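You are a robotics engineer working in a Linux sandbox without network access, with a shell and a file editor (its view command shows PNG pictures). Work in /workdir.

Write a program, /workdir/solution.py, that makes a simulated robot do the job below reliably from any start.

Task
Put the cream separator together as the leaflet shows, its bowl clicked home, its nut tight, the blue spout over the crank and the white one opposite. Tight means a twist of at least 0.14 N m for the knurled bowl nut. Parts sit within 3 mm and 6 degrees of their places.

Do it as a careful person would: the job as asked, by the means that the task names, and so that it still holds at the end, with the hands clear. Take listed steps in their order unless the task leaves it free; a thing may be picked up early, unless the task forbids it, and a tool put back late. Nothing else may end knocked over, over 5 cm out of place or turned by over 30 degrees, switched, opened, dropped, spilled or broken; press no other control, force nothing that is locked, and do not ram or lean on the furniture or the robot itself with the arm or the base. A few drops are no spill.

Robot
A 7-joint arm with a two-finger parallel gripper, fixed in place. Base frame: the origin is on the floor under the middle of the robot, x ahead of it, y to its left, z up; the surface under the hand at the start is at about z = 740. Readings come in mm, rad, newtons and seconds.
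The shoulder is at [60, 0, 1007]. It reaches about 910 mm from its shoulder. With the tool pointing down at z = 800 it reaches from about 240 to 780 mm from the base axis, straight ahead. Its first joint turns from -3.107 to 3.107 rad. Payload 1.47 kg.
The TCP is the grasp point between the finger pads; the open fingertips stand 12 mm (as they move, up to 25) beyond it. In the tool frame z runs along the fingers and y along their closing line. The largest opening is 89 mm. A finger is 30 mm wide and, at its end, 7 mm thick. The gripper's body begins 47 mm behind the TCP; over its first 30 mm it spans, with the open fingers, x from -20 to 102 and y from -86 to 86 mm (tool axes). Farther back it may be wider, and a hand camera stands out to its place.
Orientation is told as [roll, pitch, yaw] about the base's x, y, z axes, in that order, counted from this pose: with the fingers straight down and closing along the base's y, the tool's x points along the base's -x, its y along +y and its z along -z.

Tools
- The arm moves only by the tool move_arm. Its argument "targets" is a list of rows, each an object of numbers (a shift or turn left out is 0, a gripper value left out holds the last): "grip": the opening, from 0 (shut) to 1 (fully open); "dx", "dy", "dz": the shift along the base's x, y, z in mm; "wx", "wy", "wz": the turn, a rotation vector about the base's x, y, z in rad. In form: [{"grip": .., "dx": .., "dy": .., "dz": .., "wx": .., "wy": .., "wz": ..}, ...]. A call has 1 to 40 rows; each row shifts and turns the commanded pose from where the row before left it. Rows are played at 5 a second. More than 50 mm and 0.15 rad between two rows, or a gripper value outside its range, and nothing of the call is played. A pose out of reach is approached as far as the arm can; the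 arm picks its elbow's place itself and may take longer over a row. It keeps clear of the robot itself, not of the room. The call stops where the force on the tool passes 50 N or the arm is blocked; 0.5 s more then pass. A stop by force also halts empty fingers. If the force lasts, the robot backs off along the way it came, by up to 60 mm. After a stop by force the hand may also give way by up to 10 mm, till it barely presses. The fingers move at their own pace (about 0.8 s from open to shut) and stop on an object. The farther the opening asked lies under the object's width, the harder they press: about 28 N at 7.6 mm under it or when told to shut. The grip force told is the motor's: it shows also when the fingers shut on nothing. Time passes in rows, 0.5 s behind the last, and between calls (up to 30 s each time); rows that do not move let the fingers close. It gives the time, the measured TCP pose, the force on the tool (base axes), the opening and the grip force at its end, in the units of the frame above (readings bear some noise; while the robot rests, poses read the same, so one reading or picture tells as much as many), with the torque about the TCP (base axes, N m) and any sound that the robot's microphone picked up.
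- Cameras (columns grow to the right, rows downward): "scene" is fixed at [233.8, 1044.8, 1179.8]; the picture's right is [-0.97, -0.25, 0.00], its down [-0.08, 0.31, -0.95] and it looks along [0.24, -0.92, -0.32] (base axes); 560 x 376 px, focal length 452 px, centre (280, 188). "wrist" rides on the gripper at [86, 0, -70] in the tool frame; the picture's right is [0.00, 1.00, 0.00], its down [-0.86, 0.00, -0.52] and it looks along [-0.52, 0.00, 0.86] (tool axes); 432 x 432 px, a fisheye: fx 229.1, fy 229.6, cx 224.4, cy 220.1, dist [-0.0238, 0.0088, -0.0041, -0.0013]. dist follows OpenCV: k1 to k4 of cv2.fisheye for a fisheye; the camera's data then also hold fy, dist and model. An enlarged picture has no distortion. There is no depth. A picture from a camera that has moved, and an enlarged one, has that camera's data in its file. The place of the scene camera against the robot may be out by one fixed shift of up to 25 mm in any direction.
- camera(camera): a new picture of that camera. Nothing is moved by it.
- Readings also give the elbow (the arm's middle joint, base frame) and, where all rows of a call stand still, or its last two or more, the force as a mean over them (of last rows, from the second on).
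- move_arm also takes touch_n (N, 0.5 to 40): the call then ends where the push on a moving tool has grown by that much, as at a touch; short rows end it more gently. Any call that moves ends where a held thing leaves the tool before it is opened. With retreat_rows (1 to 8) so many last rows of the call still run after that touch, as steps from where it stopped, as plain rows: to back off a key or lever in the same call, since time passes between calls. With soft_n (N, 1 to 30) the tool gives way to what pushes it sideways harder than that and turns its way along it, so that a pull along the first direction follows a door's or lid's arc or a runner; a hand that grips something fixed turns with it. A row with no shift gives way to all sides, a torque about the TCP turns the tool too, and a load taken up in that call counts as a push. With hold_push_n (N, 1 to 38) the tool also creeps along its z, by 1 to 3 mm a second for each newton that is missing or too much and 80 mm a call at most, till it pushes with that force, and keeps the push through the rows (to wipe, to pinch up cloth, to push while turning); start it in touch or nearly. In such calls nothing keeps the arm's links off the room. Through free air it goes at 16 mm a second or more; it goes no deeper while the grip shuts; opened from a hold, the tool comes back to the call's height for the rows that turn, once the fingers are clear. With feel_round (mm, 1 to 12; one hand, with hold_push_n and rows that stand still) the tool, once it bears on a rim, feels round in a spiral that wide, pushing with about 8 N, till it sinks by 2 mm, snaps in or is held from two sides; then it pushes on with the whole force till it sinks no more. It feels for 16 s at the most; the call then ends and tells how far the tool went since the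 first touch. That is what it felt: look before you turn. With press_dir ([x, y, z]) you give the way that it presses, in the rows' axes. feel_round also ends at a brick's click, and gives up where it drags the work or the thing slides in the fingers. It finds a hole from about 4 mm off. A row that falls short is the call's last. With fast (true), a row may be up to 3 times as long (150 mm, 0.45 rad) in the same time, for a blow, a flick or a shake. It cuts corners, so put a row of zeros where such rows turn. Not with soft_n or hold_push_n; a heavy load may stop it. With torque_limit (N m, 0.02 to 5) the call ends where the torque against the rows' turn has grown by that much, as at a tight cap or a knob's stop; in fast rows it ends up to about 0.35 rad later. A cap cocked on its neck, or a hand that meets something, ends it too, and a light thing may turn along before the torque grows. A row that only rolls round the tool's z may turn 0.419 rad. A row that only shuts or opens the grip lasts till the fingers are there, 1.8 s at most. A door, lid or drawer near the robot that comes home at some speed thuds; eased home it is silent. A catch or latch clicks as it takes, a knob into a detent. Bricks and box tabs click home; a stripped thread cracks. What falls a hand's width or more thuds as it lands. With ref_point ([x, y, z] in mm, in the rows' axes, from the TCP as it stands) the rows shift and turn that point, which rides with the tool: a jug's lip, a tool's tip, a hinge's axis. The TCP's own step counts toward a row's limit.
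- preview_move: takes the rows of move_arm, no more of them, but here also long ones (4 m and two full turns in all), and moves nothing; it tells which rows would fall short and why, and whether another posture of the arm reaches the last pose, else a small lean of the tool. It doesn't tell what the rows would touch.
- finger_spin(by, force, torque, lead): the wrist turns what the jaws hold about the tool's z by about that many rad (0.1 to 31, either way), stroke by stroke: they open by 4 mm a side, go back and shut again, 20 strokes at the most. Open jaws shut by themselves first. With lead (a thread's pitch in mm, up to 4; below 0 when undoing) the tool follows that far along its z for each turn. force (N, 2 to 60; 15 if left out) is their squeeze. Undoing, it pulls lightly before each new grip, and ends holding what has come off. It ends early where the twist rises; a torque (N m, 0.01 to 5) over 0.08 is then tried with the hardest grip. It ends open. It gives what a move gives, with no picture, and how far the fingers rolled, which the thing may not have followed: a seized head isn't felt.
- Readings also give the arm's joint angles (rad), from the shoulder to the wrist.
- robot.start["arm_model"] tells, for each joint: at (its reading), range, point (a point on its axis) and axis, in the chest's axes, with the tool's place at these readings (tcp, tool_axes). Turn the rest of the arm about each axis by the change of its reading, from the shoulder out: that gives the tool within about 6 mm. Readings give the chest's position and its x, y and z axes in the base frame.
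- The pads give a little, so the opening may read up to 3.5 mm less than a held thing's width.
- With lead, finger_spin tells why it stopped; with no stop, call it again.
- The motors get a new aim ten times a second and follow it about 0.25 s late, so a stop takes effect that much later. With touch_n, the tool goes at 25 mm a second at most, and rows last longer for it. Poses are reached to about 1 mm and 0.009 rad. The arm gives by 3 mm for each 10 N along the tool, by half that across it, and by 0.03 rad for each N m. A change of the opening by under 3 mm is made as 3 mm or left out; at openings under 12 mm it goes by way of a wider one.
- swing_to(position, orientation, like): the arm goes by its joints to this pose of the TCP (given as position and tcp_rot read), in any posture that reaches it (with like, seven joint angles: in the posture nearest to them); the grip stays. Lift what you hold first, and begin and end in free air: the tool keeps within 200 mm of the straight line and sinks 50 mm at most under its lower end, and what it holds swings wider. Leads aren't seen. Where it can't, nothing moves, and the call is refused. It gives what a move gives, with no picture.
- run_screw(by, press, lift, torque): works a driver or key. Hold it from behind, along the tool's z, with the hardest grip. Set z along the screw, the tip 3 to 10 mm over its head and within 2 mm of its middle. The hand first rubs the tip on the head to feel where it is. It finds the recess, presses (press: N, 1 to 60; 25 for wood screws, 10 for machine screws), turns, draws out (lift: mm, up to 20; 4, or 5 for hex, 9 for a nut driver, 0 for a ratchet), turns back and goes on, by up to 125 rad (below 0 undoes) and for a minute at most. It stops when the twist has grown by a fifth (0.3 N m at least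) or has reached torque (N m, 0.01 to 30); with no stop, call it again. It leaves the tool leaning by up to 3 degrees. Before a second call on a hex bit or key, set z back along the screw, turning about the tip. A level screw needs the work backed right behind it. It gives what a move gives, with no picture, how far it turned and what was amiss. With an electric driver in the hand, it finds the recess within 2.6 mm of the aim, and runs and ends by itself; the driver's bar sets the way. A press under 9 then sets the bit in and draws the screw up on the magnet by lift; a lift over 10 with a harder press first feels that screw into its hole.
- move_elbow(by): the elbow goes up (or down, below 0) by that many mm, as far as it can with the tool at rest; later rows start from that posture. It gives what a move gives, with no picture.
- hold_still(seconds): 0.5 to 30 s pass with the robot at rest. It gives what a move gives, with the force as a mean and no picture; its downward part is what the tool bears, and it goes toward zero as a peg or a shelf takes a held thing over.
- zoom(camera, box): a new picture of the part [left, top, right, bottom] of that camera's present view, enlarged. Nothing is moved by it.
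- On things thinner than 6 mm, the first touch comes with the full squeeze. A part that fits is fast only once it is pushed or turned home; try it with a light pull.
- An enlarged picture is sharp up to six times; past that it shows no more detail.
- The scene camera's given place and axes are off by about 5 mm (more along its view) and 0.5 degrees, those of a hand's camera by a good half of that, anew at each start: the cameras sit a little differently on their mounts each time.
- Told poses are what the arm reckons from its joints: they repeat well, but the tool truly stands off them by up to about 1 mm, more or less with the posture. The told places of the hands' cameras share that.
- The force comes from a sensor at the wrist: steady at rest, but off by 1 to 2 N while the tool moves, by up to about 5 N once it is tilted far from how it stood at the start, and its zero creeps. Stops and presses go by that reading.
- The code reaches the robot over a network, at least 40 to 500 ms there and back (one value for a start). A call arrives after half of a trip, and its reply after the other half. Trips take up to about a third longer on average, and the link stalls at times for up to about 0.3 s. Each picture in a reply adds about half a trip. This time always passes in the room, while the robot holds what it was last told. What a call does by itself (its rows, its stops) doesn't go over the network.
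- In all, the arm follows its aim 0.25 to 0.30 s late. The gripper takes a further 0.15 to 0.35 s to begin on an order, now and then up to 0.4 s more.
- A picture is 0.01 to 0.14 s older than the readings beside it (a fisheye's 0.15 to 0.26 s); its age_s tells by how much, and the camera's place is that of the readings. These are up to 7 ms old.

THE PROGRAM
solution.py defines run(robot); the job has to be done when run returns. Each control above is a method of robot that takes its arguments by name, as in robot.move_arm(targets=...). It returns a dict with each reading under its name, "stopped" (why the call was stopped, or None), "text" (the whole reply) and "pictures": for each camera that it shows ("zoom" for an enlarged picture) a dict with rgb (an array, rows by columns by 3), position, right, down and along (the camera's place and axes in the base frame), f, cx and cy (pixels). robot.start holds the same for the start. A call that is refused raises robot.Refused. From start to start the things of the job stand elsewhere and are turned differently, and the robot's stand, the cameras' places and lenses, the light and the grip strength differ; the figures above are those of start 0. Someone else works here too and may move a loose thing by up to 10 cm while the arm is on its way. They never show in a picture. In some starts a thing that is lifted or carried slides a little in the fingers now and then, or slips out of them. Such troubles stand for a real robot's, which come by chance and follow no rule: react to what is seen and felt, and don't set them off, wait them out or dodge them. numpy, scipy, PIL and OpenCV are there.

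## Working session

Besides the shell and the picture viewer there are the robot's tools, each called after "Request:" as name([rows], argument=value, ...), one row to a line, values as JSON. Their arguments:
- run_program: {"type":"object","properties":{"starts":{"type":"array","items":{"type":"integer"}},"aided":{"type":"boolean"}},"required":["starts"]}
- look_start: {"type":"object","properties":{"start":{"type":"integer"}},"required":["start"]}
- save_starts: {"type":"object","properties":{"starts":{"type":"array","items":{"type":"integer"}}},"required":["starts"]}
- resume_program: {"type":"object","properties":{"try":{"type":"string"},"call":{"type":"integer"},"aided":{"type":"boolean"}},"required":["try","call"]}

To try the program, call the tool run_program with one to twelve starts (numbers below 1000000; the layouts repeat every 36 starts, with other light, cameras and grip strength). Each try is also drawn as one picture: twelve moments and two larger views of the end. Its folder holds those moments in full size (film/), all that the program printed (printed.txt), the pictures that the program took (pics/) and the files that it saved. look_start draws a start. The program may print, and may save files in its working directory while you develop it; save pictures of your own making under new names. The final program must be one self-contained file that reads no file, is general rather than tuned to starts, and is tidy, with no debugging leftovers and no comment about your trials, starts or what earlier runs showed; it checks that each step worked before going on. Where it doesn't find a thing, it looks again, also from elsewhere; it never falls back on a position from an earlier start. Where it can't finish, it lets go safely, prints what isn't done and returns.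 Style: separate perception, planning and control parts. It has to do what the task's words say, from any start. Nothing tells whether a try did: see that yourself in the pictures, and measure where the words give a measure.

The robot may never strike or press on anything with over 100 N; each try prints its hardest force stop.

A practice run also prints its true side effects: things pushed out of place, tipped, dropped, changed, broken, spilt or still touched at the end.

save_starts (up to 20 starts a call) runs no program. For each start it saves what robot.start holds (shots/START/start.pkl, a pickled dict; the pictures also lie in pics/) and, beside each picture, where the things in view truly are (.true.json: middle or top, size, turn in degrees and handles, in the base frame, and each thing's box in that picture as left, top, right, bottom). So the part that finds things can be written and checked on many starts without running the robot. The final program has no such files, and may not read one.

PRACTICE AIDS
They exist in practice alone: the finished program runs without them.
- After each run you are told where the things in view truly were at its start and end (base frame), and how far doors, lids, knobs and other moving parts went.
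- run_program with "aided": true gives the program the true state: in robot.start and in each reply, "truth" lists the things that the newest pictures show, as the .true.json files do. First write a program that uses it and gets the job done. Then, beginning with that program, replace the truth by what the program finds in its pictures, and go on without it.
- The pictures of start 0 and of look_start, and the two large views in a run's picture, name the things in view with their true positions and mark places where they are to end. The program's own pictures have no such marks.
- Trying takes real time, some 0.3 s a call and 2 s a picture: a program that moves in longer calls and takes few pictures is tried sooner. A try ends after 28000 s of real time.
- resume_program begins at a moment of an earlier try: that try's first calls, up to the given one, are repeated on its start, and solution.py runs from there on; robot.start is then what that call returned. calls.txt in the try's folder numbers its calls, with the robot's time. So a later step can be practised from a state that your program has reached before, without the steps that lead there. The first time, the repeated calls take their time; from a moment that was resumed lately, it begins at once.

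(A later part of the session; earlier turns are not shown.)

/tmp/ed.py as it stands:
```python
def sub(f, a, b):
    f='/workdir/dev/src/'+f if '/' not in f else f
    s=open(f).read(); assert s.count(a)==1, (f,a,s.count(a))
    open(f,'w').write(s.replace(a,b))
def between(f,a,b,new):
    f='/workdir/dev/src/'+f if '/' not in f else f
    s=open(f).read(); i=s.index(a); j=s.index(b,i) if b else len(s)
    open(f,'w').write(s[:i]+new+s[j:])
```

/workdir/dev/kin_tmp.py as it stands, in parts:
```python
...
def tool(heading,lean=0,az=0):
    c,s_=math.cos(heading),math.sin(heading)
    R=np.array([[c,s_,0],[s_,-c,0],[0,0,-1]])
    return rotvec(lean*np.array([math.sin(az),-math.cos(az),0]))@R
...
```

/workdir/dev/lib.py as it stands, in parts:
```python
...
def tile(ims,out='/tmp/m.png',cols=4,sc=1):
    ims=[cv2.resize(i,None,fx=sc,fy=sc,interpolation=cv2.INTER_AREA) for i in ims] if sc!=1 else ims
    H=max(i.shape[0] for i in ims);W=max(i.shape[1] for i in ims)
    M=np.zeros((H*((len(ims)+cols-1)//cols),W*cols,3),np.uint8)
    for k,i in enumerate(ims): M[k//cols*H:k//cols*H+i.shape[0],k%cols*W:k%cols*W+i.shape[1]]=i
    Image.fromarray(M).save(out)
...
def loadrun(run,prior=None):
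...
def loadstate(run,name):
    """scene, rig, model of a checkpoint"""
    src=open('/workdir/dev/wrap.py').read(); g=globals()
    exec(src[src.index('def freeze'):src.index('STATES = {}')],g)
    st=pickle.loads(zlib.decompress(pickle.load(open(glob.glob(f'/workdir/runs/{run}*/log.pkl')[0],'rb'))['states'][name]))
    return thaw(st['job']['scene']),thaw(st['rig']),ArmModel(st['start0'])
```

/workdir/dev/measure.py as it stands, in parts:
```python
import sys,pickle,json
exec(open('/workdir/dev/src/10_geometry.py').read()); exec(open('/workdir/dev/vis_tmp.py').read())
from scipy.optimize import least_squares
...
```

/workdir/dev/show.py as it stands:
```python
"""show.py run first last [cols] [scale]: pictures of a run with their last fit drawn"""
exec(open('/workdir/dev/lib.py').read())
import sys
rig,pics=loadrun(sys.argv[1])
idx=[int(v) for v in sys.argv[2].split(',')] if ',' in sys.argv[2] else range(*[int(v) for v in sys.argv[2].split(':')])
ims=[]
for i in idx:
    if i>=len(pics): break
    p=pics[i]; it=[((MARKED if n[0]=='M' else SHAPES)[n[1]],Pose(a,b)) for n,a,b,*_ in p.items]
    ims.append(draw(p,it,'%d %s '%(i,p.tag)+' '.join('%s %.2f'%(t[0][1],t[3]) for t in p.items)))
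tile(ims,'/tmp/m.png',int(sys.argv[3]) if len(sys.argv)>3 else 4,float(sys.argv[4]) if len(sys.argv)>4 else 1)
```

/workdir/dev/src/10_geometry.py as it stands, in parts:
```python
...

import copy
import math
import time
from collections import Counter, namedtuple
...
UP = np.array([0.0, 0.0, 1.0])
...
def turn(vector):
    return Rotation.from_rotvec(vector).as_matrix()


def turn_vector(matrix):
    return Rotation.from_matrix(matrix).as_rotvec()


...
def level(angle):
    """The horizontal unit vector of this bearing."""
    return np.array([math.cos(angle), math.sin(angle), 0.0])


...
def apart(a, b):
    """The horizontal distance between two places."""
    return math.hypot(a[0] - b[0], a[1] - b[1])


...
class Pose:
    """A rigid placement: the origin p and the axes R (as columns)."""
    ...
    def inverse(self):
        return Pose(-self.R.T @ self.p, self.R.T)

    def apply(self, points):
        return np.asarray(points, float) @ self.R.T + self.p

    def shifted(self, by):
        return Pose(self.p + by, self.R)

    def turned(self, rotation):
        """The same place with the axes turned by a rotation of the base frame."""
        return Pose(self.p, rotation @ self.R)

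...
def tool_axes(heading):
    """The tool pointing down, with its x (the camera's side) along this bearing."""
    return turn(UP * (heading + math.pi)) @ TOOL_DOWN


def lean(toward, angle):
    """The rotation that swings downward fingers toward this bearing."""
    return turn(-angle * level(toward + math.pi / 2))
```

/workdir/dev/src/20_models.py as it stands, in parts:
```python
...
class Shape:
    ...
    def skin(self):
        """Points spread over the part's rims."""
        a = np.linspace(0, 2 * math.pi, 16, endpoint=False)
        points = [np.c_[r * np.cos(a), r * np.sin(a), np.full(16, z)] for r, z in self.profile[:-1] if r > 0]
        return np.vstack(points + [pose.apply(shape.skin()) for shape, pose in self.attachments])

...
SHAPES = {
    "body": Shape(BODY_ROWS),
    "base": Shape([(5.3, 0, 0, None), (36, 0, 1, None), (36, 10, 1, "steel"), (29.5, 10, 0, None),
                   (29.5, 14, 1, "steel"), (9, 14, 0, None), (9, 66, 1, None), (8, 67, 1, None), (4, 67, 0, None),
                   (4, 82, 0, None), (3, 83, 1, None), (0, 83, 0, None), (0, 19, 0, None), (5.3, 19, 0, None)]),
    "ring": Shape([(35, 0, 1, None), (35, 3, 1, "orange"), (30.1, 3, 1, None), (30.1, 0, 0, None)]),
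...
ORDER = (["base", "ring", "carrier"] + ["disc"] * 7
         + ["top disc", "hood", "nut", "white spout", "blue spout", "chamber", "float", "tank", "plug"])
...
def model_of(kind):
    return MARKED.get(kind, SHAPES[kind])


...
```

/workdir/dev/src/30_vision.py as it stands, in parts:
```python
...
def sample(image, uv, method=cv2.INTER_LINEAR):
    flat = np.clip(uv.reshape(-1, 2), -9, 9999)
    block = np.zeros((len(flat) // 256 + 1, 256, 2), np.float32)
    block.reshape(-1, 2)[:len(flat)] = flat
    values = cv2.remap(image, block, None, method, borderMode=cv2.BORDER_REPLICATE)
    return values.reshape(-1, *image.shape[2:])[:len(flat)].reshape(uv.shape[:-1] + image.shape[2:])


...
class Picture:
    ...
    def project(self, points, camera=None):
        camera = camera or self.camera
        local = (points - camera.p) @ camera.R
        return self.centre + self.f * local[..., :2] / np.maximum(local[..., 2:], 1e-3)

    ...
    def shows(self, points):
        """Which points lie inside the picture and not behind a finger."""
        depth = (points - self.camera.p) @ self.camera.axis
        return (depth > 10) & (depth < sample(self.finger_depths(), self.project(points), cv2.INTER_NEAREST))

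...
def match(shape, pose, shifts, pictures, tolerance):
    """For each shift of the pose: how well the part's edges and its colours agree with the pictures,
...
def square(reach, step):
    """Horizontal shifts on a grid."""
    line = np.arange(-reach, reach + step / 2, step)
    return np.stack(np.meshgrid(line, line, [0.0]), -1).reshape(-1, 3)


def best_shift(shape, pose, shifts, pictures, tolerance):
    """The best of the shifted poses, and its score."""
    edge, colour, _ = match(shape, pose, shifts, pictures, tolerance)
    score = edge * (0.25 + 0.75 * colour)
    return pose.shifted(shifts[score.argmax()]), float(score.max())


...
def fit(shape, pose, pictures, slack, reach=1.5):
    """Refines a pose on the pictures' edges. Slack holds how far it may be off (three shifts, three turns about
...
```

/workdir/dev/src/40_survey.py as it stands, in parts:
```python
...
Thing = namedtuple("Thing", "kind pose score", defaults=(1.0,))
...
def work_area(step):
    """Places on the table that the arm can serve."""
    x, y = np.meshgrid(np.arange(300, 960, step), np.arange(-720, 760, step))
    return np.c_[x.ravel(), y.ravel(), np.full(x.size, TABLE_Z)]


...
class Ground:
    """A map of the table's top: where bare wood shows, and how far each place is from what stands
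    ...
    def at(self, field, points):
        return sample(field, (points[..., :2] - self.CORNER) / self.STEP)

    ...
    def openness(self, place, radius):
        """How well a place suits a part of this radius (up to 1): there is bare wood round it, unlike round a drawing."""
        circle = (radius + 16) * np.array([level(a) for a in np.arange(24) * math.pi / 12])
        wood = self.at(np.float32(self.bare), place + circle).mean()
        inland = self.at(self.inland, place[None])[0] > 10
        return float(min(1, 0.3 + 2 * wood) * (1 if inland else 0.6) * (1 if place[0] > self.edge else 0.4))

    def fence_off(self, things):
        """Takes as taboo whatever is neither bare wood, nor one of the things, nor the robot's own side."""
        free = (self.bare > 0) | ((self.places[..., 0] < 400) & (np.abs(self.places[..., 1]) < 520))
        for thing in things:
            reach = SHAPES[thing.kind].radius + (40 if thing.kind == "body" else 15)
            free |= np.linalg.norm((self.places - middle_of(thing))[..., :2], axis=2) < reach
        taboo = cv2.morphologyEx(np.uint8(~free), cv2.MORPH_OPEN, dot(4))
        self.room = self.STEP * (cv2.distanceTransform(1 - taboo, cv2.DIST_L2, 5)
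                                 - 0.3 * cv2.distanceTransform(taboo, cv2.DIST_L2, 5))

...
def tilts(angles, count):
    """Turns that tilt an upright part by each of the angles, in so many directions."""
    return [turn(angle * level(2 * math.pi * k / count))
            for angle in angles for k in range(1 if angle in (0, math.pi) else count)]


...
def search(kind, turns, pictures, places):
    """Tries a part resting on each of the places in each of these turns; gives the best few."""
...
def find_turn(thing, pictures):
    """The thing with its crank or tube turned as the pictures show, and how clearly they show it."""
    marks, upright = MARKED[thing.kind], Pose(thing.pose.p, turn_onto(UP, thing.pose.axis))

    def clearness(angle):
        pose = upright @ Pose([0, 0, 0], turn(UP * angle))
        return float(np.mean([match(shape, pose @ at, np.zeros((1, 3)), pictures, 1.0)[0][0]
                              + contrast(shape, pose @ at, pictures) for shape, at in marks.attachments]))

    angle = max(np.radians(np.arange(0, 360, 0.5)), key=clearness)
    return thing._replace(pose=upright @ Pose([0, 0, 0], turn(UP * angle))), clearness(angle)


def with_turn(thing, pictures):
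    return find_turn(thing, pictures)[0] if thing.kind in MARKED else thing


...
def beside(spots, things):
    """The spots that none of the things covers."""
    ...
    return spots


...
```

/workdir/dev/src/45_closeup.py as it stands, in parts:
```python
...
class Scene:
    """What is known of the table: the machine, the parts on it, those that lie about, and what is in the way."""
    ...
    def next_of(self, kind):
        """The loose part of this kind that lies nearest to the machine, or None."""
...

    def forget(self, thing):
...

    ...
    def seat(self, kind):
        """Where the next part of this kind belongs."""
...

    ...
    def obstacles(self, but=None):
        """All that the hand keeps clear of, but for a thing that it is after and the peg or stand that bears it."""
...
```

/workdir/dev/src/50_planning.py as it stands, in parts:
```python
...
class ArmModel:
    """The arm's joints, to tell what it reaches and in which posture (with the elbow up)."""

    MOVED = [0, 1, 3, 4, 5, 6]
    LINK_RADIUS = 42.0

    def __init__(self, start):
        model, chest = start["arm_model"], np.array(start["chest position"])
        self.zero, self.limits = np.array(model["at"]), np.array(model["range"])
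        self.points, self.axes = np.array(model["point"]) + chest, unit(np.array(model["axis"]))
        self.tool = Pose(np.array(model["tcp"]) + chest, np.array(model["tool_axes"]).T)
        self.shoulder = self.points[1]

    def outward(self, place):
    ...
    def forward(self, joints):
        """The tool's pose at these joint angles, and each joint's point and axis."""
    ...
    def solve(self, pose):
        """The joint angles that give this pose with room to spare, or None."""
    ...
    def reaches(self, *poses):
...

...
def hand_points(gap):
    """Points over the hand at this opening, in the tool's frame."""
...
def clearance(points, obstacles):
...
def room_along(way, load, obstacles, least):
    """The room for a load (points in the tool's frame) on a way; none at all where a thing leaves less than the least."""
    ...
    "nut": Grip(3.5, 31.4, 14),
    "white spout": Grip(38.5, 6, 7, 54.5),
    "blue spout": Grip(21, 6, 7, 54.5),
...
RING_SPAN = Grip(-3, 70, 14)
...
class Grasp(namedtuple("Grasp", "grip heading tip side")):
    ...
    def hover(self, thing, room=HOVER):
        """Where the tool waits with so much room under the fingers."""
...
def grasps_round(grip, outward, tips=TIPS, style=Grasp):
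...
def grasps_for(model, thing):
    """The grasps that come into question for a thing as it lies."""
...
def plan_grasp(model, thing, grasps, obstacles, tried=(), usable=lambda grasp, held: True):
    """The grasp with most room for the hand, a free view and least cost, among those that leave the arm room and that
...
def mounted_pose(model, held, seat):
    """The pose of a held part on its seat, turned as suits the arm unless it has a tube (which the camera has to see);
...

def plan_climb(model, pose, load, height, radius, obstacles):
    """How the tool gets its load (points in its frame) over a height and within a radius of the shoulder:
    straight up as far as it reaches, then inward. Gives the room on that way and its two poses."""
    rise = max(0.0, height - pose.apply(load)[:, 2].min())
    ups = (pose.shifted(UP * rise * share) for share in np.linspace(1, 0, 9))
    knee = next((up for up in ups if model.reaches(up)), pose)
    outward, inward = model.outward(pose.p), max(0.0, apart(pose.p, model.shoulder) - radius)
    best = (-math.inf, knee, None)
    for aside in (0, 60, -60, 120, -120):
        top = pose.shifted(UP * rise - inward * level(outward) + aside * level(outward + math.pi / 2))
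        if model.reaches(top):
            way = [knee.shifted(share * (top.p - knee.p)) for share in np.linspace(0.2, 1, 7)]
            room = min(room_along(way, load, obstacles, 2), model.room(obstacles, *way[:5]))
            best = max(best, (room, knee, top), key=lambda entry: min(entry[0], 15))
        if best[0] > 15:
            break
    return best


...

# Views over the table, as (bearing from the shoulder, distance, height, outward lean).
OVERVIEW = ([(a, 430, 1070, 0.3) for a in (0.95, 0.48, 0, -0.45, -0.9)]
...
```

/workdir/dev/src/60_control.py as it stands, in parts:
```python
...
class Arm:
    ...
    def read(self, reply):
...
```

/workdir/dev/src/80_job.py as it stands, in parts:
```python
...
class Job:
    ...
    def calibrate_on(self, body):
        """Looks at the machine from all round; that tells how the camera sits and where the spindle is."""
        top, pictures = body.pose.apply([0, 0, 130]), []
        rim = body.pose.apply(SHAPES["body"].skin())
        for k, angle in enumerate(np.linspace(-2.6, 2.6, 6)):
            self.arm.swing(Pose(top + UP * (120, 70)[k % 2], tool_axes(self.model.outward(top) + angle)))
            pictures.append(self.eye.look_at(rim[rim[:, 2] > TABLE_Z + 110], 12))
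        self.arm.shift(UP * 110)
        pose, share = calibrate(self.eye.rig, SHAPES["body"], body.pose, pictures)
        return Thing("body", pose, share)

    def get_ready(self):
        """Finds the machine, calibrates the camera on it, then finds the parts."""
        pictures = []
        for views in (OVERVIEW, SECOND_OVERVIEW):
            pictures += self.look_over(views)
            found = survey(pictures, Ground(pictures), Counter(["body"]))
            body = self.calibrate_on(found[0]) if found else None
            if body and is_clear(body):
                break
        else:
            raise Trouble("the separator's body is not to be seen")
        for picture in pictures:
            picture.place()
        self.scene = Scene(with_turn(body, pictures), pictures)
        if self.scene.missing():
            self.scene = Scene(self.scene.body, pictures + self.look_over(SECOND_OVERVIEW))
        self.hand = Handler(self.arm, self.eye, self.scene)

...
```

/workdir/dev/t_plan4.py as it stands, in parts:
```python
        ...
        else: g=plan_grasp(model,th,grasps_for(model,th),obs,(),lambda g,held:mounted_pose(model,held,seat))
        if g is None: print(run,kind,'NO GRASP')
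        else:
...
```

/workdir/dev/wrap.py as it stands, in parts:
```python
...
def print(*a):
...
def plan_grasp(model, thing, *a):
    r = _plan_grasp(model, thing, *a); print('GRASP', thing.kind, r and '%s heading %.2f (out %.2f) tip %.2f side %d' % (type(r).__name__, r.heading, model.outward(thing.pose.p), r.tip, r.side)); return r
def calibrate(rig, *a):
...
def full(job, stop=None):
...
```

View /tmp/m.png

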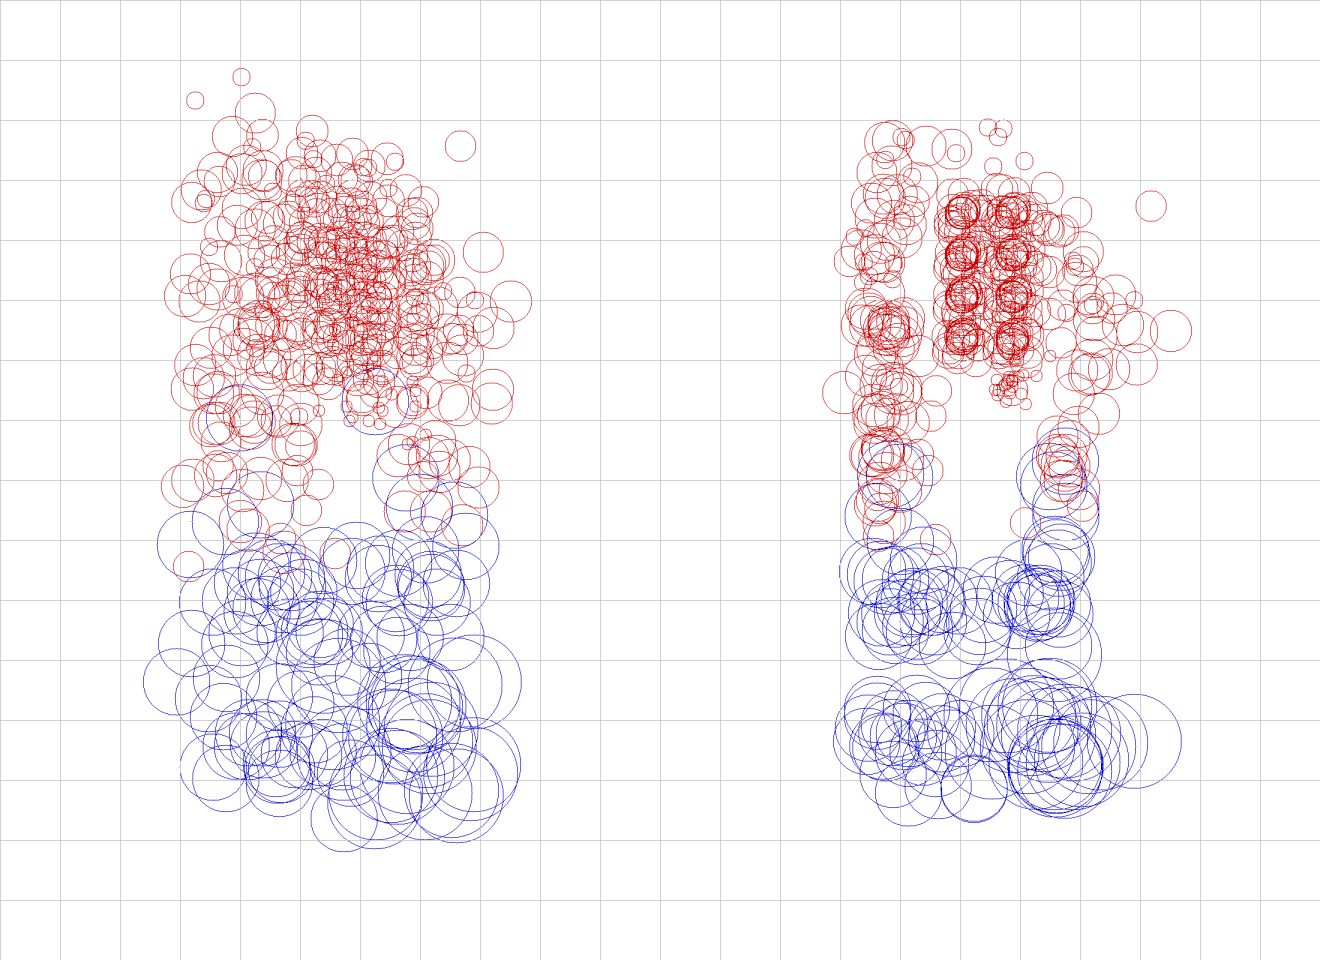

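```bash
cd /workdir; cat > /tmp/cov.py <<'EOF'
exec(open('/workdir/dev/lib.py').read())
rig,pics=loadrun('072_start22')
x,y=np.meshgrid(np.arange(100,1100,2.),np.arange(850,-850,-2.)); P=np.dstack([x,y,np.full(x.shape,750.)])
ims=[]
for ps in (pics[:11],pics[17:29]):
    n=sum(p.shows(P).astype(int) for p in ps)
    im=np.zeros(x.shape+(3,),np.float32)
    for p in ps: im+=sample(p.rgb,p.project(P))*p.shows(P)[...,None]
    im=np.uint8(im/np.maximum(n,1)[...,None])
    c=cv2.applyColorMap(np.uint8(np.minimum(n,4)*60),cv2.COLORMAP_VIRIDIS)[...,::-1].copy()
    for i in (im,c):
        for k in range(0,500,50): cv2.line(i,(k,0),(k,850),(200,200,200),1)
        for k in range(25,850,50): cv2.line(i,(0,k),(500,k),(200,200,200),1)
    ims+=[im,c]
tile(ims,cols=4,sc=0.8)
EOF
python3 /tmp/cov.py; grep -n "===== 15" -A22 runs/072_start23/trace.txt | cut -c1-200; cat dev/t_plan3.py
```

```text
696:===== 15 chamber
697-GRASP chamber Grasp heading -2.33 (out -0.08) tip -0.15 side 1
698- #519 swing {} t955 [668.5, -135.6, 1010.1] F [0.3, 0.0, 0.2] T [0.0, 0.05, -0.01] gap 10.8 0.0 
699- #520 move_ {'d': [0.0, 0.0, 0.0], 'g': 15.0} t957 [668.4, -135.3, 1009.9] F [0.1, 0.0, 0.2] T [0.0, 0.03, -0.01] gap 14.7 0.0 mean force: [0.15, 0.08, 0.2]
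700- #521 move_ {'d': [115.5, 46.3, -123.3]} t959 [783.6, -88.4, 887.3] F [0.5, 0.1, 0.1] T [0.0, 0.09, 0.0] gap 14.7 0.1 
701- #522 move_ {'d': [0.0, 0.0, -17.6]} t960 [784.5, -88.5, 872.2] F [0.1, 0.3, 0.8] T [-0.03, 0.03, -0.02] gap 14.7 0.0 
702- #523 picture 141
703-SEE chamber [756.78 -58.42 741.22] tilt 0.1 yaw 0.0 moved [-0.22 -0.42  1.22] share 0.87
704- #524 move_ {'d': [-0.3, -0.4, -41.7]} t963 [783.1, -88.9, 827.1] F [0.3, 0.2, 0.2] T [-0.02, 0.04, -0.01] gap 14.7 0.1 
705- #525 move_ {'touch_n': 4, 'd': [0.0, -0.0, -31.2]} t965 [783.3, -88.7, 795.7] F [0.5, 0.3, 0.2] T [-0.03, 0.09, 0.0] gap 14.7 0.0 
706- #526 picture 142
707-SEE chamber [756.17 -58.03 740.04] tilt 0.1 yaw -0.0 moved [-0.61  0.39 -1.18] share 0.90
708- #527 move_ {'d': [0.0, 0.0, 0.0], 'g': 0.0} t968 [783.3, -88.7, 795.7] F [0.3, 0.5, 0.1] T [-0.07, 0.05, 0.0] gap 6.4 27.6 mean force: [0.39, 0.39, 0.14]
709- #528 move_ {'touch_n': 15, 'd': [0.0, 0.0, 25.0]} t970 [783.7, -89.1, 820.9] F [0.4, -0.1, -0.7] T [0.0, 0.04, 0.0] gap 6.4 27.5 
710- #529 move_ {'d': [0.0, 0.0, 35.0]} t972 [783.5, -88.6, 853.4] F [0.3, -0.1, -0.8] T [0.0, 0.02, 0.0] gap 6.4 27.8 
711- #530 picture 143
712-HELD chamber d [-0.01 -0.07 -0.64] w [-0.58 -0.06 -0.25] share 0.88 world [755.5  -57.91 798.09] tilt 0.7 yaw 0.5
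713-Traceback (most recent call last):
714-  File "solution.py", line 2289, in run
715-    experiment(job)
716-    ~~~~~~~~~~^^^^^
717-  File "solution.py", line 2297, in experiment
718-    def experiment(job): full(job)
"""Monte Carlo: is there a grasp for a late part anywhere round the machine?"""
exec(open('/workdir/dev/lib.py').read())
import sys
rng=np.random.default_rng(int(sys.argv[1]))
runs='056_start0 058_start37 058_start38 058_start39 058_start40 058_start41 058_start42 058_start43 062_start44 062_start45 062_start46 062_start47 062_start48 062_start49 056_start14 056_start15 056_start16 058_start17 058_start18 058_start19'.split()
for it in range(int(sys.argv[2])):
    run=runs[rng.integers(20)]; scene,rig,model=loadstate(run,'ready')
    kind=['float','chamber','float','tank','blue spout'][rng.integers(5)]
    for k in ORDER[:ORDER.index(kind)]:
        seat=scene.seat(k); scene.forget(scene.next_of(k)); scene.mounted.append(Thing(k,seat))
    th=scene.next_of(kind); scene.forget(th); obs=scene.obstacles()
    for _ in range(200):
        p=th.pose.p+rng.uniform(0,100)*level(rng.uniform(0,7))
        t2=th._replace(pose=Pose(p,th.pose.R))
        pts=t2.pose.apply(model_of(kind).skin())
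        if clearance(pts,obs[:-1])>8 and clearance(pts,obs[-1:])>0: break
    else: continue
    scene.loose.append(t2); seat=scene.seat(kind)
    g=plan_grasp(model,t2,grasps_for(model,t2),scene.obstacles(but=t2),(),lambda g,held:mounted_pose(model,held,seat))
    print(run,kind,scene.machine.p[:2].astype(int),(p-scene.machine.p)[:2].astype(int),'NONE' if g is None else 'ok tip %.2f'%g.tip,flush=True)
```

View /tmp/m.png

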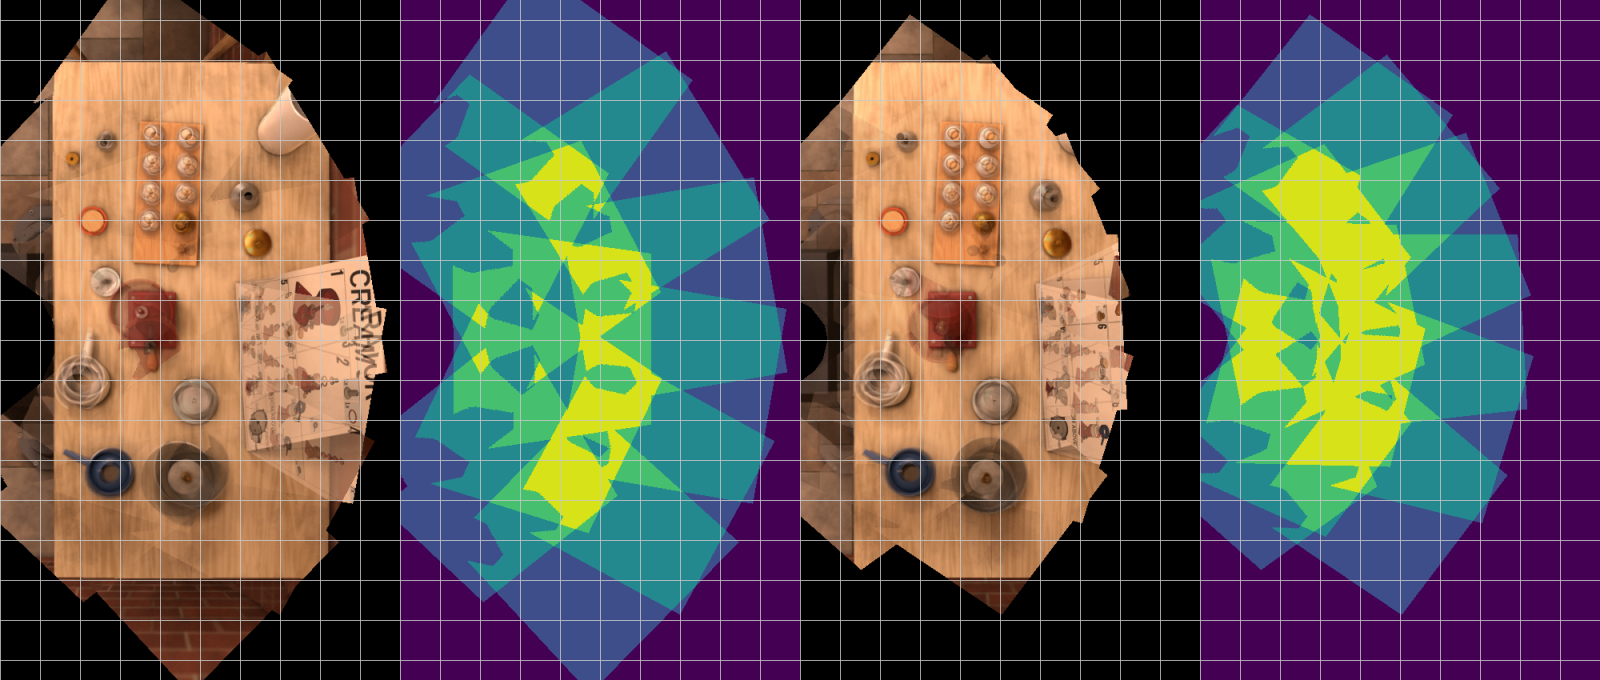

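```bash
cd /workdir; cp -r dev/src /tmp/src_bak_072; cat dev/ed.py; cat > /tmp/e1.py <<'EOF'
exec(open('/workdir/dev/ed.py').read())
sub('40_survey.py','np.arange(300, 960, step)','np.arange(210, 960, step)')
sub('40_survey.py','''((self.places[..., 0] < 400) & (np.abs(self.places[..., 1]) < 520))''','''((self.places[..., 0] < 400) & (self.places[..., 1] > -520))''')
sub('40_survey.py','''    angle = max(np.radians(np.arange(0, 360, 0.5)), key=clearness)
    return thing._replace(pose=upright @ Pose([0, 0, 0], turn(UP * angle))), clearness(angle)
''','''    angle = max(np.radians(np.arange(0, 360, 0.5)), key=clearness)
    pose, _ = fit(marks, upright @ Pose([0, 0, 0], turn(UP * angle)), pictures, [0, 0, 0, 0, 0, 0.03])
    return thing._replace(pose=pose), clearness(angle)
''')
sub('80_job.py','''        """Looks at the machine from all round; that tells how the camera sits and where the spindle is."""''','''        """Looks at the machine from all round; that tells how the camera sits and where the spindle and crank are."""''')
sub('80_job.py','''        return Thing("body", pose, share)
''','''        return with_turn(Thing("body", pose, share), pictures)
''')
sub('80_job.py','Scene(with_turn(body, pictures), pictures)','Scene(body, pictures)')
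between('50_planning.py','def plan_climb(','# Views over the table','''def plan_climb(model, pose, load, height, radius, most_tip, obstacles):
    """How the tool gets its load (points in its frame) over a height and its wrist within a radius of the shoulder:
    straight up as far as it reaches, then tipping outward and going inward. Gives the room on that way and its poses."""
    outward, beyond = model.outward(pose.p), max(0.0, apart(pose.p, model.shoulder) - radius)
    tip = min(most_tip, beyond / model.HAND_LENGTH)
    tipped = pose.turned(lean(outward, tip)).shifted((model.HAND_LENGTH * tip - beyond) * level(outward))
    rise = max(0.0, height - tipped.apply(load)[:, 2].min())
    ups = (pose.shifted(UP * rise * share) for share in np.linspace(1, 0, 9))
    knee = next((up for up in ups if model.reaches(up)), pose)
    best = (-math.inf, knee, None)
    for aside in (0, 60, -60, 120, -120):
        top = tipped.shifted(UP * rise + aside * level(outward + math.pi / 2))
        way = [knee.turned(lean(outward, share * tip)).shifted(share * (top.p - knee.p))
               for share in np.linspace(0.2, 1, 7)]
        if model.reaches(top, way[2]):
            room = min(room_along(way, load, obstacles, 2), model.room(obstacles, *way[:5]))
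            best = max(best, (room, knee, top), key=lambda entry: min(entry[0], 15))
        if best[0] > 15:
            break
    return best


def plan_route(model, start, goal, load, height, obstacles):
    """Four poses: two that lead up from the start, and two that lead down to the goal; or None. Between the middle
    ones the arm swings with its load over the given height, or higher where the load would dip too low on the way."""
    best = (-math.inf, None)
    for most_tip, extra in itertools.product((0, 0.3, 0.55), (0, 45, 90)):
        for radius in (620, 540, 460, 400):
            up, down = (plan_climb(model, pose, load, height + extra, radius, most_tip, obstacles)
                        for pose in (start, goal))
            if up[2] and down[2]:
                first, last = model.solve(up[2]), model.solve(down[2])
                way = [model.forward(first + share * (last - first))[0] for share in np.linspace(0, 1, 25)]
                room = min(room_along(way, load, obstacles, 20), up[0], down[0])
                best = max(best, (room, [up[1], up[2], down[2], down[1]]), key=lambda entry: entry[0])
                if room > 15:
                    break
        if best[1]:
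            break
    return best[1]


''')
sub('50_planning.py','''    LINK_RADIUS = 42.0
''','''    LINK_RADIUS, HAND_LENGTH = 42.0, 300.0
''')
sub('10_geometry.py','import copy\n','import copy\nimport itertools\n')
EOF
python3 /tmp/e1.py; grep -n "def plan_climb" -B3 -A3 dev/src/50_planning.py; grep -n "# Views over" -B5 -A2 dev/src/50_planning.py
cat > /tmp/t23.py <<'EOF'
exec(open('/workdir/dev/lib.py').read())
scene,rig,model=loadstate('072_start23','14')
print('hand length',np.linalg.norm(model.points[5]-model.tool.p),np.linalg.norm(model.points[6]-model.tool.p))
kind='chamber'; th=scene.next_of(kind); seat=scene.seat(kind)
g=plan_grasp(model,th,grasps_for(model,th),scene.obstacles(but=th),(),lambda g,held:mounted_pose(model,held,seat)); print(g)
pose=g.pose(th); scene.forget(th); held=th._replace(pose=pose.inverse()@th.pose); tgt=mounted_pose(model,held,seat)
load=np.vstack([hand_points(g.grip.width),held.pose.apply(model_of(kind).skin())])
goal=Pose([*tgt.p[:2],scene.top()+15],tgt.R)@held.pose.inverse()
t=time.time(); r=plan_route(model,pose.shifted(UP*60),goal,load,scene.top()+35,scene.obstacles()); print(time.time()-t)
for p in r or []: print(p.p,p.R[:,2],model.solve(p))
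for tip in (0,0.3,0.55):
  for radius in (620,540,460,400):
    c=plan_climb(model,pose.shifted(UP*60),load,scene.top()+35,radius,tip,scene.obstacles()); print(tip,radius,c[0],c[1].p,c[2] and c[2].p)
EOF
python3 /tmp/t23.py
```

```text
def sub(f, a, b):
    f='/workdir/dev/src/'+f if '/' not in f else f
    s=open(f).read(); assert s.count(a)==1, (f,a,s.count(a))
    open(f,'w').write(s.replace(a,b))
def between(f,a,b,new):
    f='/workdir/dev/src/'+f if '/' not in f else f
    s=open(f).read(); i=s.index(a); j=s.index(b,i) if b else len(s)
    open(f,'w').write(s[:i]+new+s[j:])
331-    return None
332-
333-
334:def plan_climb(model, pose, load, height, radius, most_tip, obstacles):
335-    """How the tool gets its load (points in its frame) over a height and its wrist within a radius of the shoulder:
336-    straight up as far as it reaches, then tipping outward and going inward. Gives the room on that way and its poses."""
337-    outward, beyond = model.outward(pose.p), max(0.0, apart(pose.p, model.shoulder) - radius)
371-        if best[1]:
372-            break
373-    return best[1]
374-
375-
376:# Views over the table, as (bearing from the shoulder, distance, height, outward lean).
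377-OVERVIEW = ([(a, 430, 1070, 0.3) for a in (0.95, 0.48, 0, -0.45, -0.9)]
378-            + [(-0.78, 590, 1060, 0.62)] + [(a, 630, 1060, 0.54) for a in (-0.5, -0.17, 0.17, 0.55, 0.95)])
hand length 258.2109408991029 149.80013351128892
Grasp(grip=Grip(tips=28, width=6, spare=9, wall=40.5, slope=0.0), heading=np.float64(-2.333034353682502), tip=-0.15, side=1)
8.225099086761475
[783.75 -88.63 880.13] [ 0.1   0.11 -0.99] [-0.16  1.06  0.    0.7   0.13  1.3   2.14]
[ 772.13  -26.76 1058.58] [ 0.39  0.07 -0.92] [-0.07  0.55  0.    1.17  0.11  1.03  2.21]
[ 606.73  -16.63 1037.41] [-0.11 -0.1  -0.99] [ 0.01  0.35  0.    1.38 -0.1   1.54 -0.69]
[ 606.73  -16.63 1037.41] [-0.11 -0.1  -0.99] [ 0.01  0.35  0.    1.38 -0.1   1.54 -0.69]
0 620 -inf [783.75 -88.63 900.33] None
0 540 -inf [783.75 -88.63 900.33] None
0 460 -inf [783.75 -88.63 900.33] None
0 400 -inf [783.75 -88.63 900.33] None
0.3 620 15.135517292694033 [783.75 -88.63 880.13] [ 772.13  -26.76 1058.58]
0.3 540 -inf [783.75 -88.63 880.13] None
0.3 460 -inf [783.75 -88.63 880.13] None
0.3 400 -inf [783.75 -88.63 880.13] None
0.55 620 18.508813198890238 [783.75 -88.63 880.59] [ 783.75  -88.63 1062.25]
0.55 540 15.640219978575502 [783.75 -88.63 881.7 ] [ 759.87  -85.71 1071.12]
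0.55 460 -inf [783.75 -88.63 881.7 ] None
0.55 400 -inf [783.75 -88.63 881.7 ] None
```

```bash
cd /workdir; cat > /tmp/e2.py <<'EOF'
exec(open('/workdir/dev/ed.py').read())
sub('50_planning.py','''    LINK_RADIUS, HAND_LENGTH = 42.0, 300.0
''','''    LINK_RADIUS = 42.0
''')
sub('50_planning.py','''        self.shoulder = self.points[1]
''','''        self.shoulder, self.hand_length = self.points[1], np.linalg.norm(self.tool.p - self.points[5])
''')
s=open('/workdir/dev/src/50_planning.py').read().replace('model.HAND_LENGTH','model.hand_length'); open('/workdir/dev/src/50_planning.py','w').write(s)
EOF
python3 /tmp/e2.py
cat > dev/t_plan5.py <<'EOF'
"""Monte Carlo: grasp, approach and carry for a part at awkward places"""
exec(open('/workdir/dev/lib.py').read())
import sys
rng=np.random.default_rng(int(sys.argv[1])); mode=sys.argv[3]
runs='056_start0 058_start37 058_start38 058_start39 058_start40 058_start41 058_start42 058_start43 062_start44 062_start45 062_start46 062_start47 062_start48 062_start49 056_start14 056_start15 056_start16 058_start17 058_start18 058_start19 072_start20 072_start21 072_start22 072_start23 072_start24 072_start25'.split()
if mode=='near': runs=['062_start49','058_start18','072_start22','072_start25']
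if mode=='behind': runs=['058_start39','062_start46','062_start47','056_start15','072_start23','072_start24','058_start38','058_start40','058_start42']
for it in range(int(sys.argv[2])):
    run=runs[rng.integers(len(runs))]; scene,rig,model=loadstate(run,'ready')
    scene.ground.fence_off(scene.loose+[scene.body])
    kinds=['base','ring','carrier','hood','nut','white spout','blue spout','chamber','float'] if mode!='behind' else ['hood','nut','chamber','chamber','float','float','blue spout','tank']
    kind=kinds[rng.integers(len(kinds))]
    for k in ORDER[:ORDER.index(kind)]:
        seat=scene.seat(k); scene.forget(scene.next_of(k)); scene.mounted.append(Thing(k,seat))
    th=scene.next_of(kind)
    if th is None: continue
    scene.forget(th); obs=scene.obstacles(); R=SHAPES[kind].radius
    for _ in range(300):
        if mode=='near': rel=np.array([rng.uniform(-250+R+5,-170),rng.uniform(-520,590) if kind not in ('white spout','blue spout') else rng.uniform(-520,-100),0])
        else: rel=np.array([rng.uniform(90,210),rng.uniform(-170,170),0])
        p=scene.machine.p+rel; p[2]=th.pose.p[2] if kind!='carrier' else 740
        t2=th._replace(pose=Pose(p,turn(UP*rng.uniform(0,7))))
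        pts=t2.pose.apply(model_of(kind).skin())
        if clearance(pts,obs[:-1])>8 and clearance(pts,obs[-1:])>10 and np.hypot(p[0],p[1])>290: break
    else: continue
    scene.loose.append(t2); seat=scene.seat(kind); t=time.time(); obs=scene.obstacles(but=t2)
    if kind=='ring': g=plan_grasp(model,t2,grasps_round(RING_SPAN,model.outward(p),[0]),obs)
    else: g=plan_grasp(model,t2,grasps_for(model,t2),obs,(),lambda g,held:mounted_pose(model,held,seat))
    res='NO GRASP'
    if g:
        aim=Pose(scene.machine.p+UP*(scene.top()-740+70),tool_axes(model.outward(scene.machine.p)))
        r1=plan_route(model,aim,g.hover(t2),hand_points(g.opening),scene.top()+35,scene.obstacles())
        pose=g.pose(t2); scene.forget(t2); held=t2._replace(pose=pose.inverse()@t2.pose); tgt=mounted_pose(model,held,seat) or seat
        load=np.vstack([hand_points(g.grip.width),held.pose.apply(model_of(kind).skin())])
        goal=Pose([*tgt.p[:2],scene.top()+15],tgt.R)@held.pose.inverse()
        r2=plan_route(model,pose.shifted(UP*60),goal,load,scene.top()+35,scene.obstacles())
        tp=lambda a,b: np.linalg.norm(turn_vector(a.R@b.R.T))
        res='tip %.2f '%g.tip+('NO APPROACH ' if r1 is None else 'in %.2f '%tp(r1[2],r1[3]))+('NO CARRY' if r2 is None else 'out %.2f'%tp(r2[0],r2[1]))
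    print(run,kind,scene.machine.p[:2].astype(int),p[:2].astype(int),rel[:2].astype(int),res,'%.0fs'%(time.time()-t),flush=True)
EOF
(timeout 560 python3 dev/t_plan5.py 1 200 near > /tmp/near.txt 2>&1 &) ; timeout 560 python3 dev/t_plan5.py 2 200 behind > /tmp/behind.txt 2>&1; wc -l /tmp/near.txt /tmp/behind.txt; grep NO /tmp/near.txt; echo; grep -v "in 0.00 out 0.00" /tmp/behind.txt
```

```text
  190 /tmp/near.txt
  120 /tmp/behind.txt
  310 total
058_start18 ring [479 -50] [289  30] [-190   80] NO GRASP 0s
072_start25 ring [479  99] [297  17] [-181  -82] NO GRASP 0s
062_start49 ring [479 -50] [293 -16] [-186   33] NO GRASP 0s
062_start49 ring [479 -50] [293  33] [-186   83] NO GRASP 0s

058_start39 float [ 629 -100] [ 733 -113] [103 -12] NO GRASP 4s
062_start46 float [629 -49] [746 -48] [116   1] tip -0.30 in 0.00 out 0.26 12s
056_start15 float [629 -50] [733 -93] [103 -42] tip 0.30 in 0.00 out 0.23 14s
```

```bash
cd /workdir; cat > /tmp/t_near.py <<'EOF'
exec(open('/workdir/dev/lib.py').read())
scene,rig,model=loadstate('072_start22','ready')
print(model.limits)
for z in (765,800,830,900,1000,1050):
    for x in range(200,340,5):
        j=model.solve(Pose([x,0,z],tool_axes(0)))
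        if j is not None: print(z,x,j); break
runs='056_start0 058_start37 058_start38 058_start39 058_start40 058_start41 058_start42 058_start43 062_start44 062_start45 062_start46 062_start47 062_start48 062_start49 056_start14 056_start15 056_start16 058_start17 058_start18 058_start19 072_start20 072_start21 072_start22 072_start23 072_start24 072_start25'.split()
print([tuple(int(v) for v in (lambda s:(s.next_of('ring').pose.p-s.machine.p)[:2])(loadstate(r,'ready')[0])) for r in runs])
EOF
python3 /tmp/t_near.py; grep -v "in 0.00 out 0.00" /tmp/near.txt | head; awk '{print $NF}' /tmp/behind.txt | sort -n | tail -5; python3 dev/show.py 072_start25 1,2,3,7,8,9 3 1
```

```text
[[-3.05  3.05]
 [-2.02  2.06]
 [-3.05  3.05]
 [-0.05  3.16]
 [-3.05  3.05]
 [-1.66  3.11]
 [-3.05  3.05]]
765 300 [-0.   -0.29  0.    3.06  0.    0.37 -0.  ]
800 295 [-0.   -0.5   0.    3.06  0.    0.59 -0.  ]
830 285 [-0.   -0.69  0.    3.05  0.    0.78 -0.  ]
900 225 [-0.   -1.25  0.    3.05  0.    1.34 -0.  ]
1000 200 [-0.   -1.3   0.    2.77  0.    1.67 -0.  ]
1050 200 [-0.   -1.22  0.    2.6   0.    1.76 -0.  ]
[(-148, 241), (-123, 269), (-148, 265), (-132, 226), (-149, 259), (-99, 206), (-156, 310), (-161, 265), (-182, 277), (-167, 217), (-156, 251), (-186, 285), (-186, 173), (-154, 242), (-148, 255), (-179, 256), (-158, 184), (-193, 257), (-140, 220), (-148, 253), (-124, 254), (-178, 271), (-147, 247), (-128, 239), (-134, 265), (-171, 207)]
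058_start18 ring [479 -50] [289  30] [-190   80] NO GRASP 0s
072_start25 ring [479  99] [297  17] [-181  -82] NO GRASP 0s
062_start49 ring [479 -50] [293 -16] [-186   33] NO GRASP 0s
062_start49 ring [479 -50] [293  33] [-186   83] NO GRASP 0s
8s
9s
12s
12s
14s
```

View /tmp/m.png

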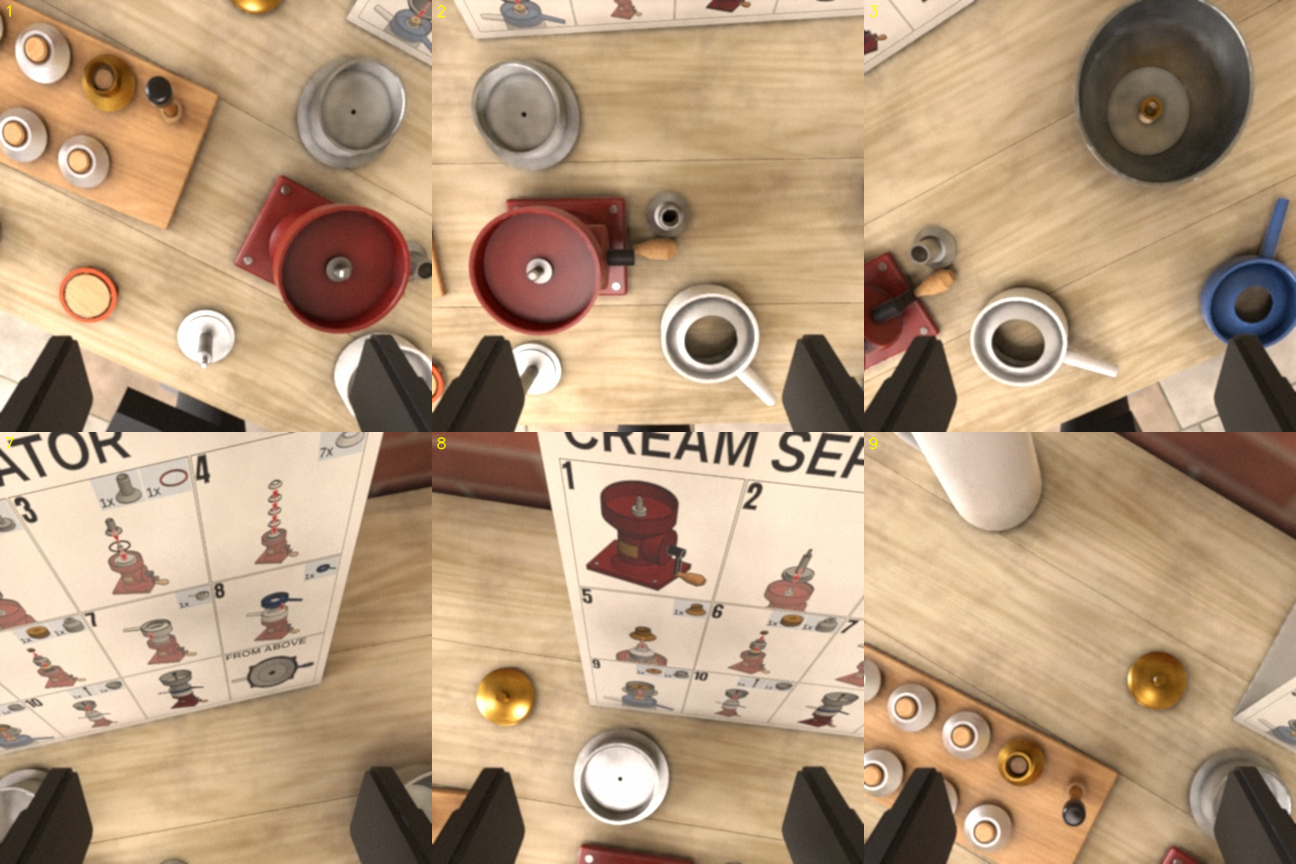

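```bash
cd /workdir; grep -n "SURVEY\|carrier" runs/072_start25/trace.txt | cut -c1-700 | head -20; cat > /tmp/t25.py <<'EOF'
exec(open('/workdir/dev/lib.py').read())
rig,pics=loadrun('072_start25'); scene,_,model=loadstate('072_start25','ready')
ov=pics[:11]; g=Ground(ov); sh=SHAPES['carrier']
pose,score=best_shift(sh,Pose([518,-20,740]),square(6,1.0),ov,1.0); print(pose.p,score,'open',g.openness(pose.p,26),g.at(g.inland,pose.p[None]))
for i,p in enumerate(ov):
    e,c,n=match(sh,pose,np.zeros((1,3)),[p],1.0)
    if n[0]>0: print(i,e,c,n)
print('coarse',best_shift(sh,pose,square(5,5.0),ov,3.0)[1])
for t in search('carrier',tilts([0],1),ov,beside(work_area(5.0),[scene.body])): print(t.pose.p,round(t.score,2),round(g.openness(t.pose.p,26),2))
tile([np.dstack([g.bare*255,np.uint8(np.minimum(g.inland,100)*2.5),g.bare*0])],cols=1,sc=2)
EOF
python3 /tmp/t25.py
```

```text
23:SURVEY {'body': 1} -> body [479  97   0] t0 0.38
38:SURVEY {'base': 1, 'ring': 1, 'carrier': 1, 'disc': 7, 'top disc': 1, 'hood': 1, 'nut': 1, 'white spout': 1, 'blue spout': 1, 'chamber': 1, 'float': 1, 'tank': 1, 'plug': 1} -> white spout [375 -69   0] t0 0.54; disc [437 575  25] t0 0.47; ring [308 307  12] t0 0.43; float [698 284   0] t0 0.41; blue spout [ 294 -336    0] t0 0.40; disc [520 582  25] t0 0.39; top disc [534 371  25] t0 0.37; chamber [625 131   0] t0 0.37; nut [325 633   0] t0 0.35; tank [ 538 -310    0] t0 0.35; base [320 152   0] t0 0.34; hood [319 463   0] t0 0.34; disc [526 512  25] t0 0.33; plug [540 302  12] t0 0.32; disc [440 507  25] t0 0.32; disc [445 438  25] t0 0.31; disc [449 366  25] t0 0.27; disc [527 443  25]
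149:===== 2 carrier
150:GRASP carrier None
151:! LOST carrier [767.79 556.2  747.61] ['set_on', 'pick_up', 'hover_over', 'go_over'] call 116
161:SURVEY {'carrier': 1} -> carrier [490 746  44] t149 0.21
187:SURVEY {} -> 
219:SURVEY {'carrier': 1} -> carrier [751 585  27] t104 0.24
220:GRASP carrier None
221:! LOST carrier [750.64 585.16 767.14] ['set_on', 'pick_up', 'hover_over', 'go_over'] call 181
247:SURVEY {'carrier': 1} -> carrier [517 -21   0] t0 0.25
248:GRASP carrier Grasp heading -0.05 (out -0.05) tip 0.00 side 0
253:SEE carrier [516.88 -19.82 740.  ] tilt 0.0 yaw 0.0 moved [-0.12  1.18  0.  ] share 0.84
257:SEE carrier [516.57 -20.01 740.  ] tilt 0.0 yaw 0.0 moved [-0.31 -0.19  0.  ] share 0.74
262:HELD carrier d [ 0.12 -0.4  -0.33] w [ 0.1   0.13 -0.  ] share 0.91 world [516.99 -20.13 800.65] tilt 0.2 yaw 0.1
267:HELD carrier d [ 0.05 -0.05 -0.11] w [ 0.06 -0.09  0.  ] share 0.91 world [479.31  99.46 962.09] tilt 0.1 yaw 15.9
270:HELD carrier d [ 0.07  0.02 -0.13] w [-0.   -0.01  0.  ] share 0.87 world [479.72  99.45 937.09] tilt 0.1 yaw 15.9
273:HELD carrier d [ 0.01 -0.01  0.01] w [ 0.02  0.04 -0.  ] share 0.86 world [478.48  99.56 936.91] tilt 0.1 yaw 15.9
276:HELD carrier d [-0.03  0.    0.03] w [-0. -0. -0.] share 0.87 world [479.83  99.43 936.81] tilt 0.4 yaw 15.9
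283:ON carrier [ 0.3  -0.2  -0.56] tilt 0.1 yaw 0.0 share 0.73
[515. -21. 740.] 0.12206273143639593 open 1.0 [201.]
1 [-0.06] [0.03] [0.89]
2 [0.36] [0.4] [1.]
3 [0.42] [0.48] [1.]
7 [0.02] [0.5] [0.03]
coarse 0.23452964436831436
[435. 575. 740.] 0.3 1.0
[521. 584. 740.] 0.29 1.0
[440. 506. 740.] 0.22 1.0
[445. 438. 740.] 0.22 1.0
[525. 510. 740.] 0.2 1.0
[ 740. -172.  740.] 0.18 0.6
[450. 367. 740.] 0.2 1.0
[526. 446. 740.] 0.16 1.0
[338. 155. 740.] 0.18 1.0
[313. 468. 740.] 0.13 1.0
[730. 131. 740.] 0.14 0.6
[394. -66. 740.] 0.16 1.0
[769. 567. 740.] 0.14 1.0
[ 291. -338.  740.] 0.13 0.3
```

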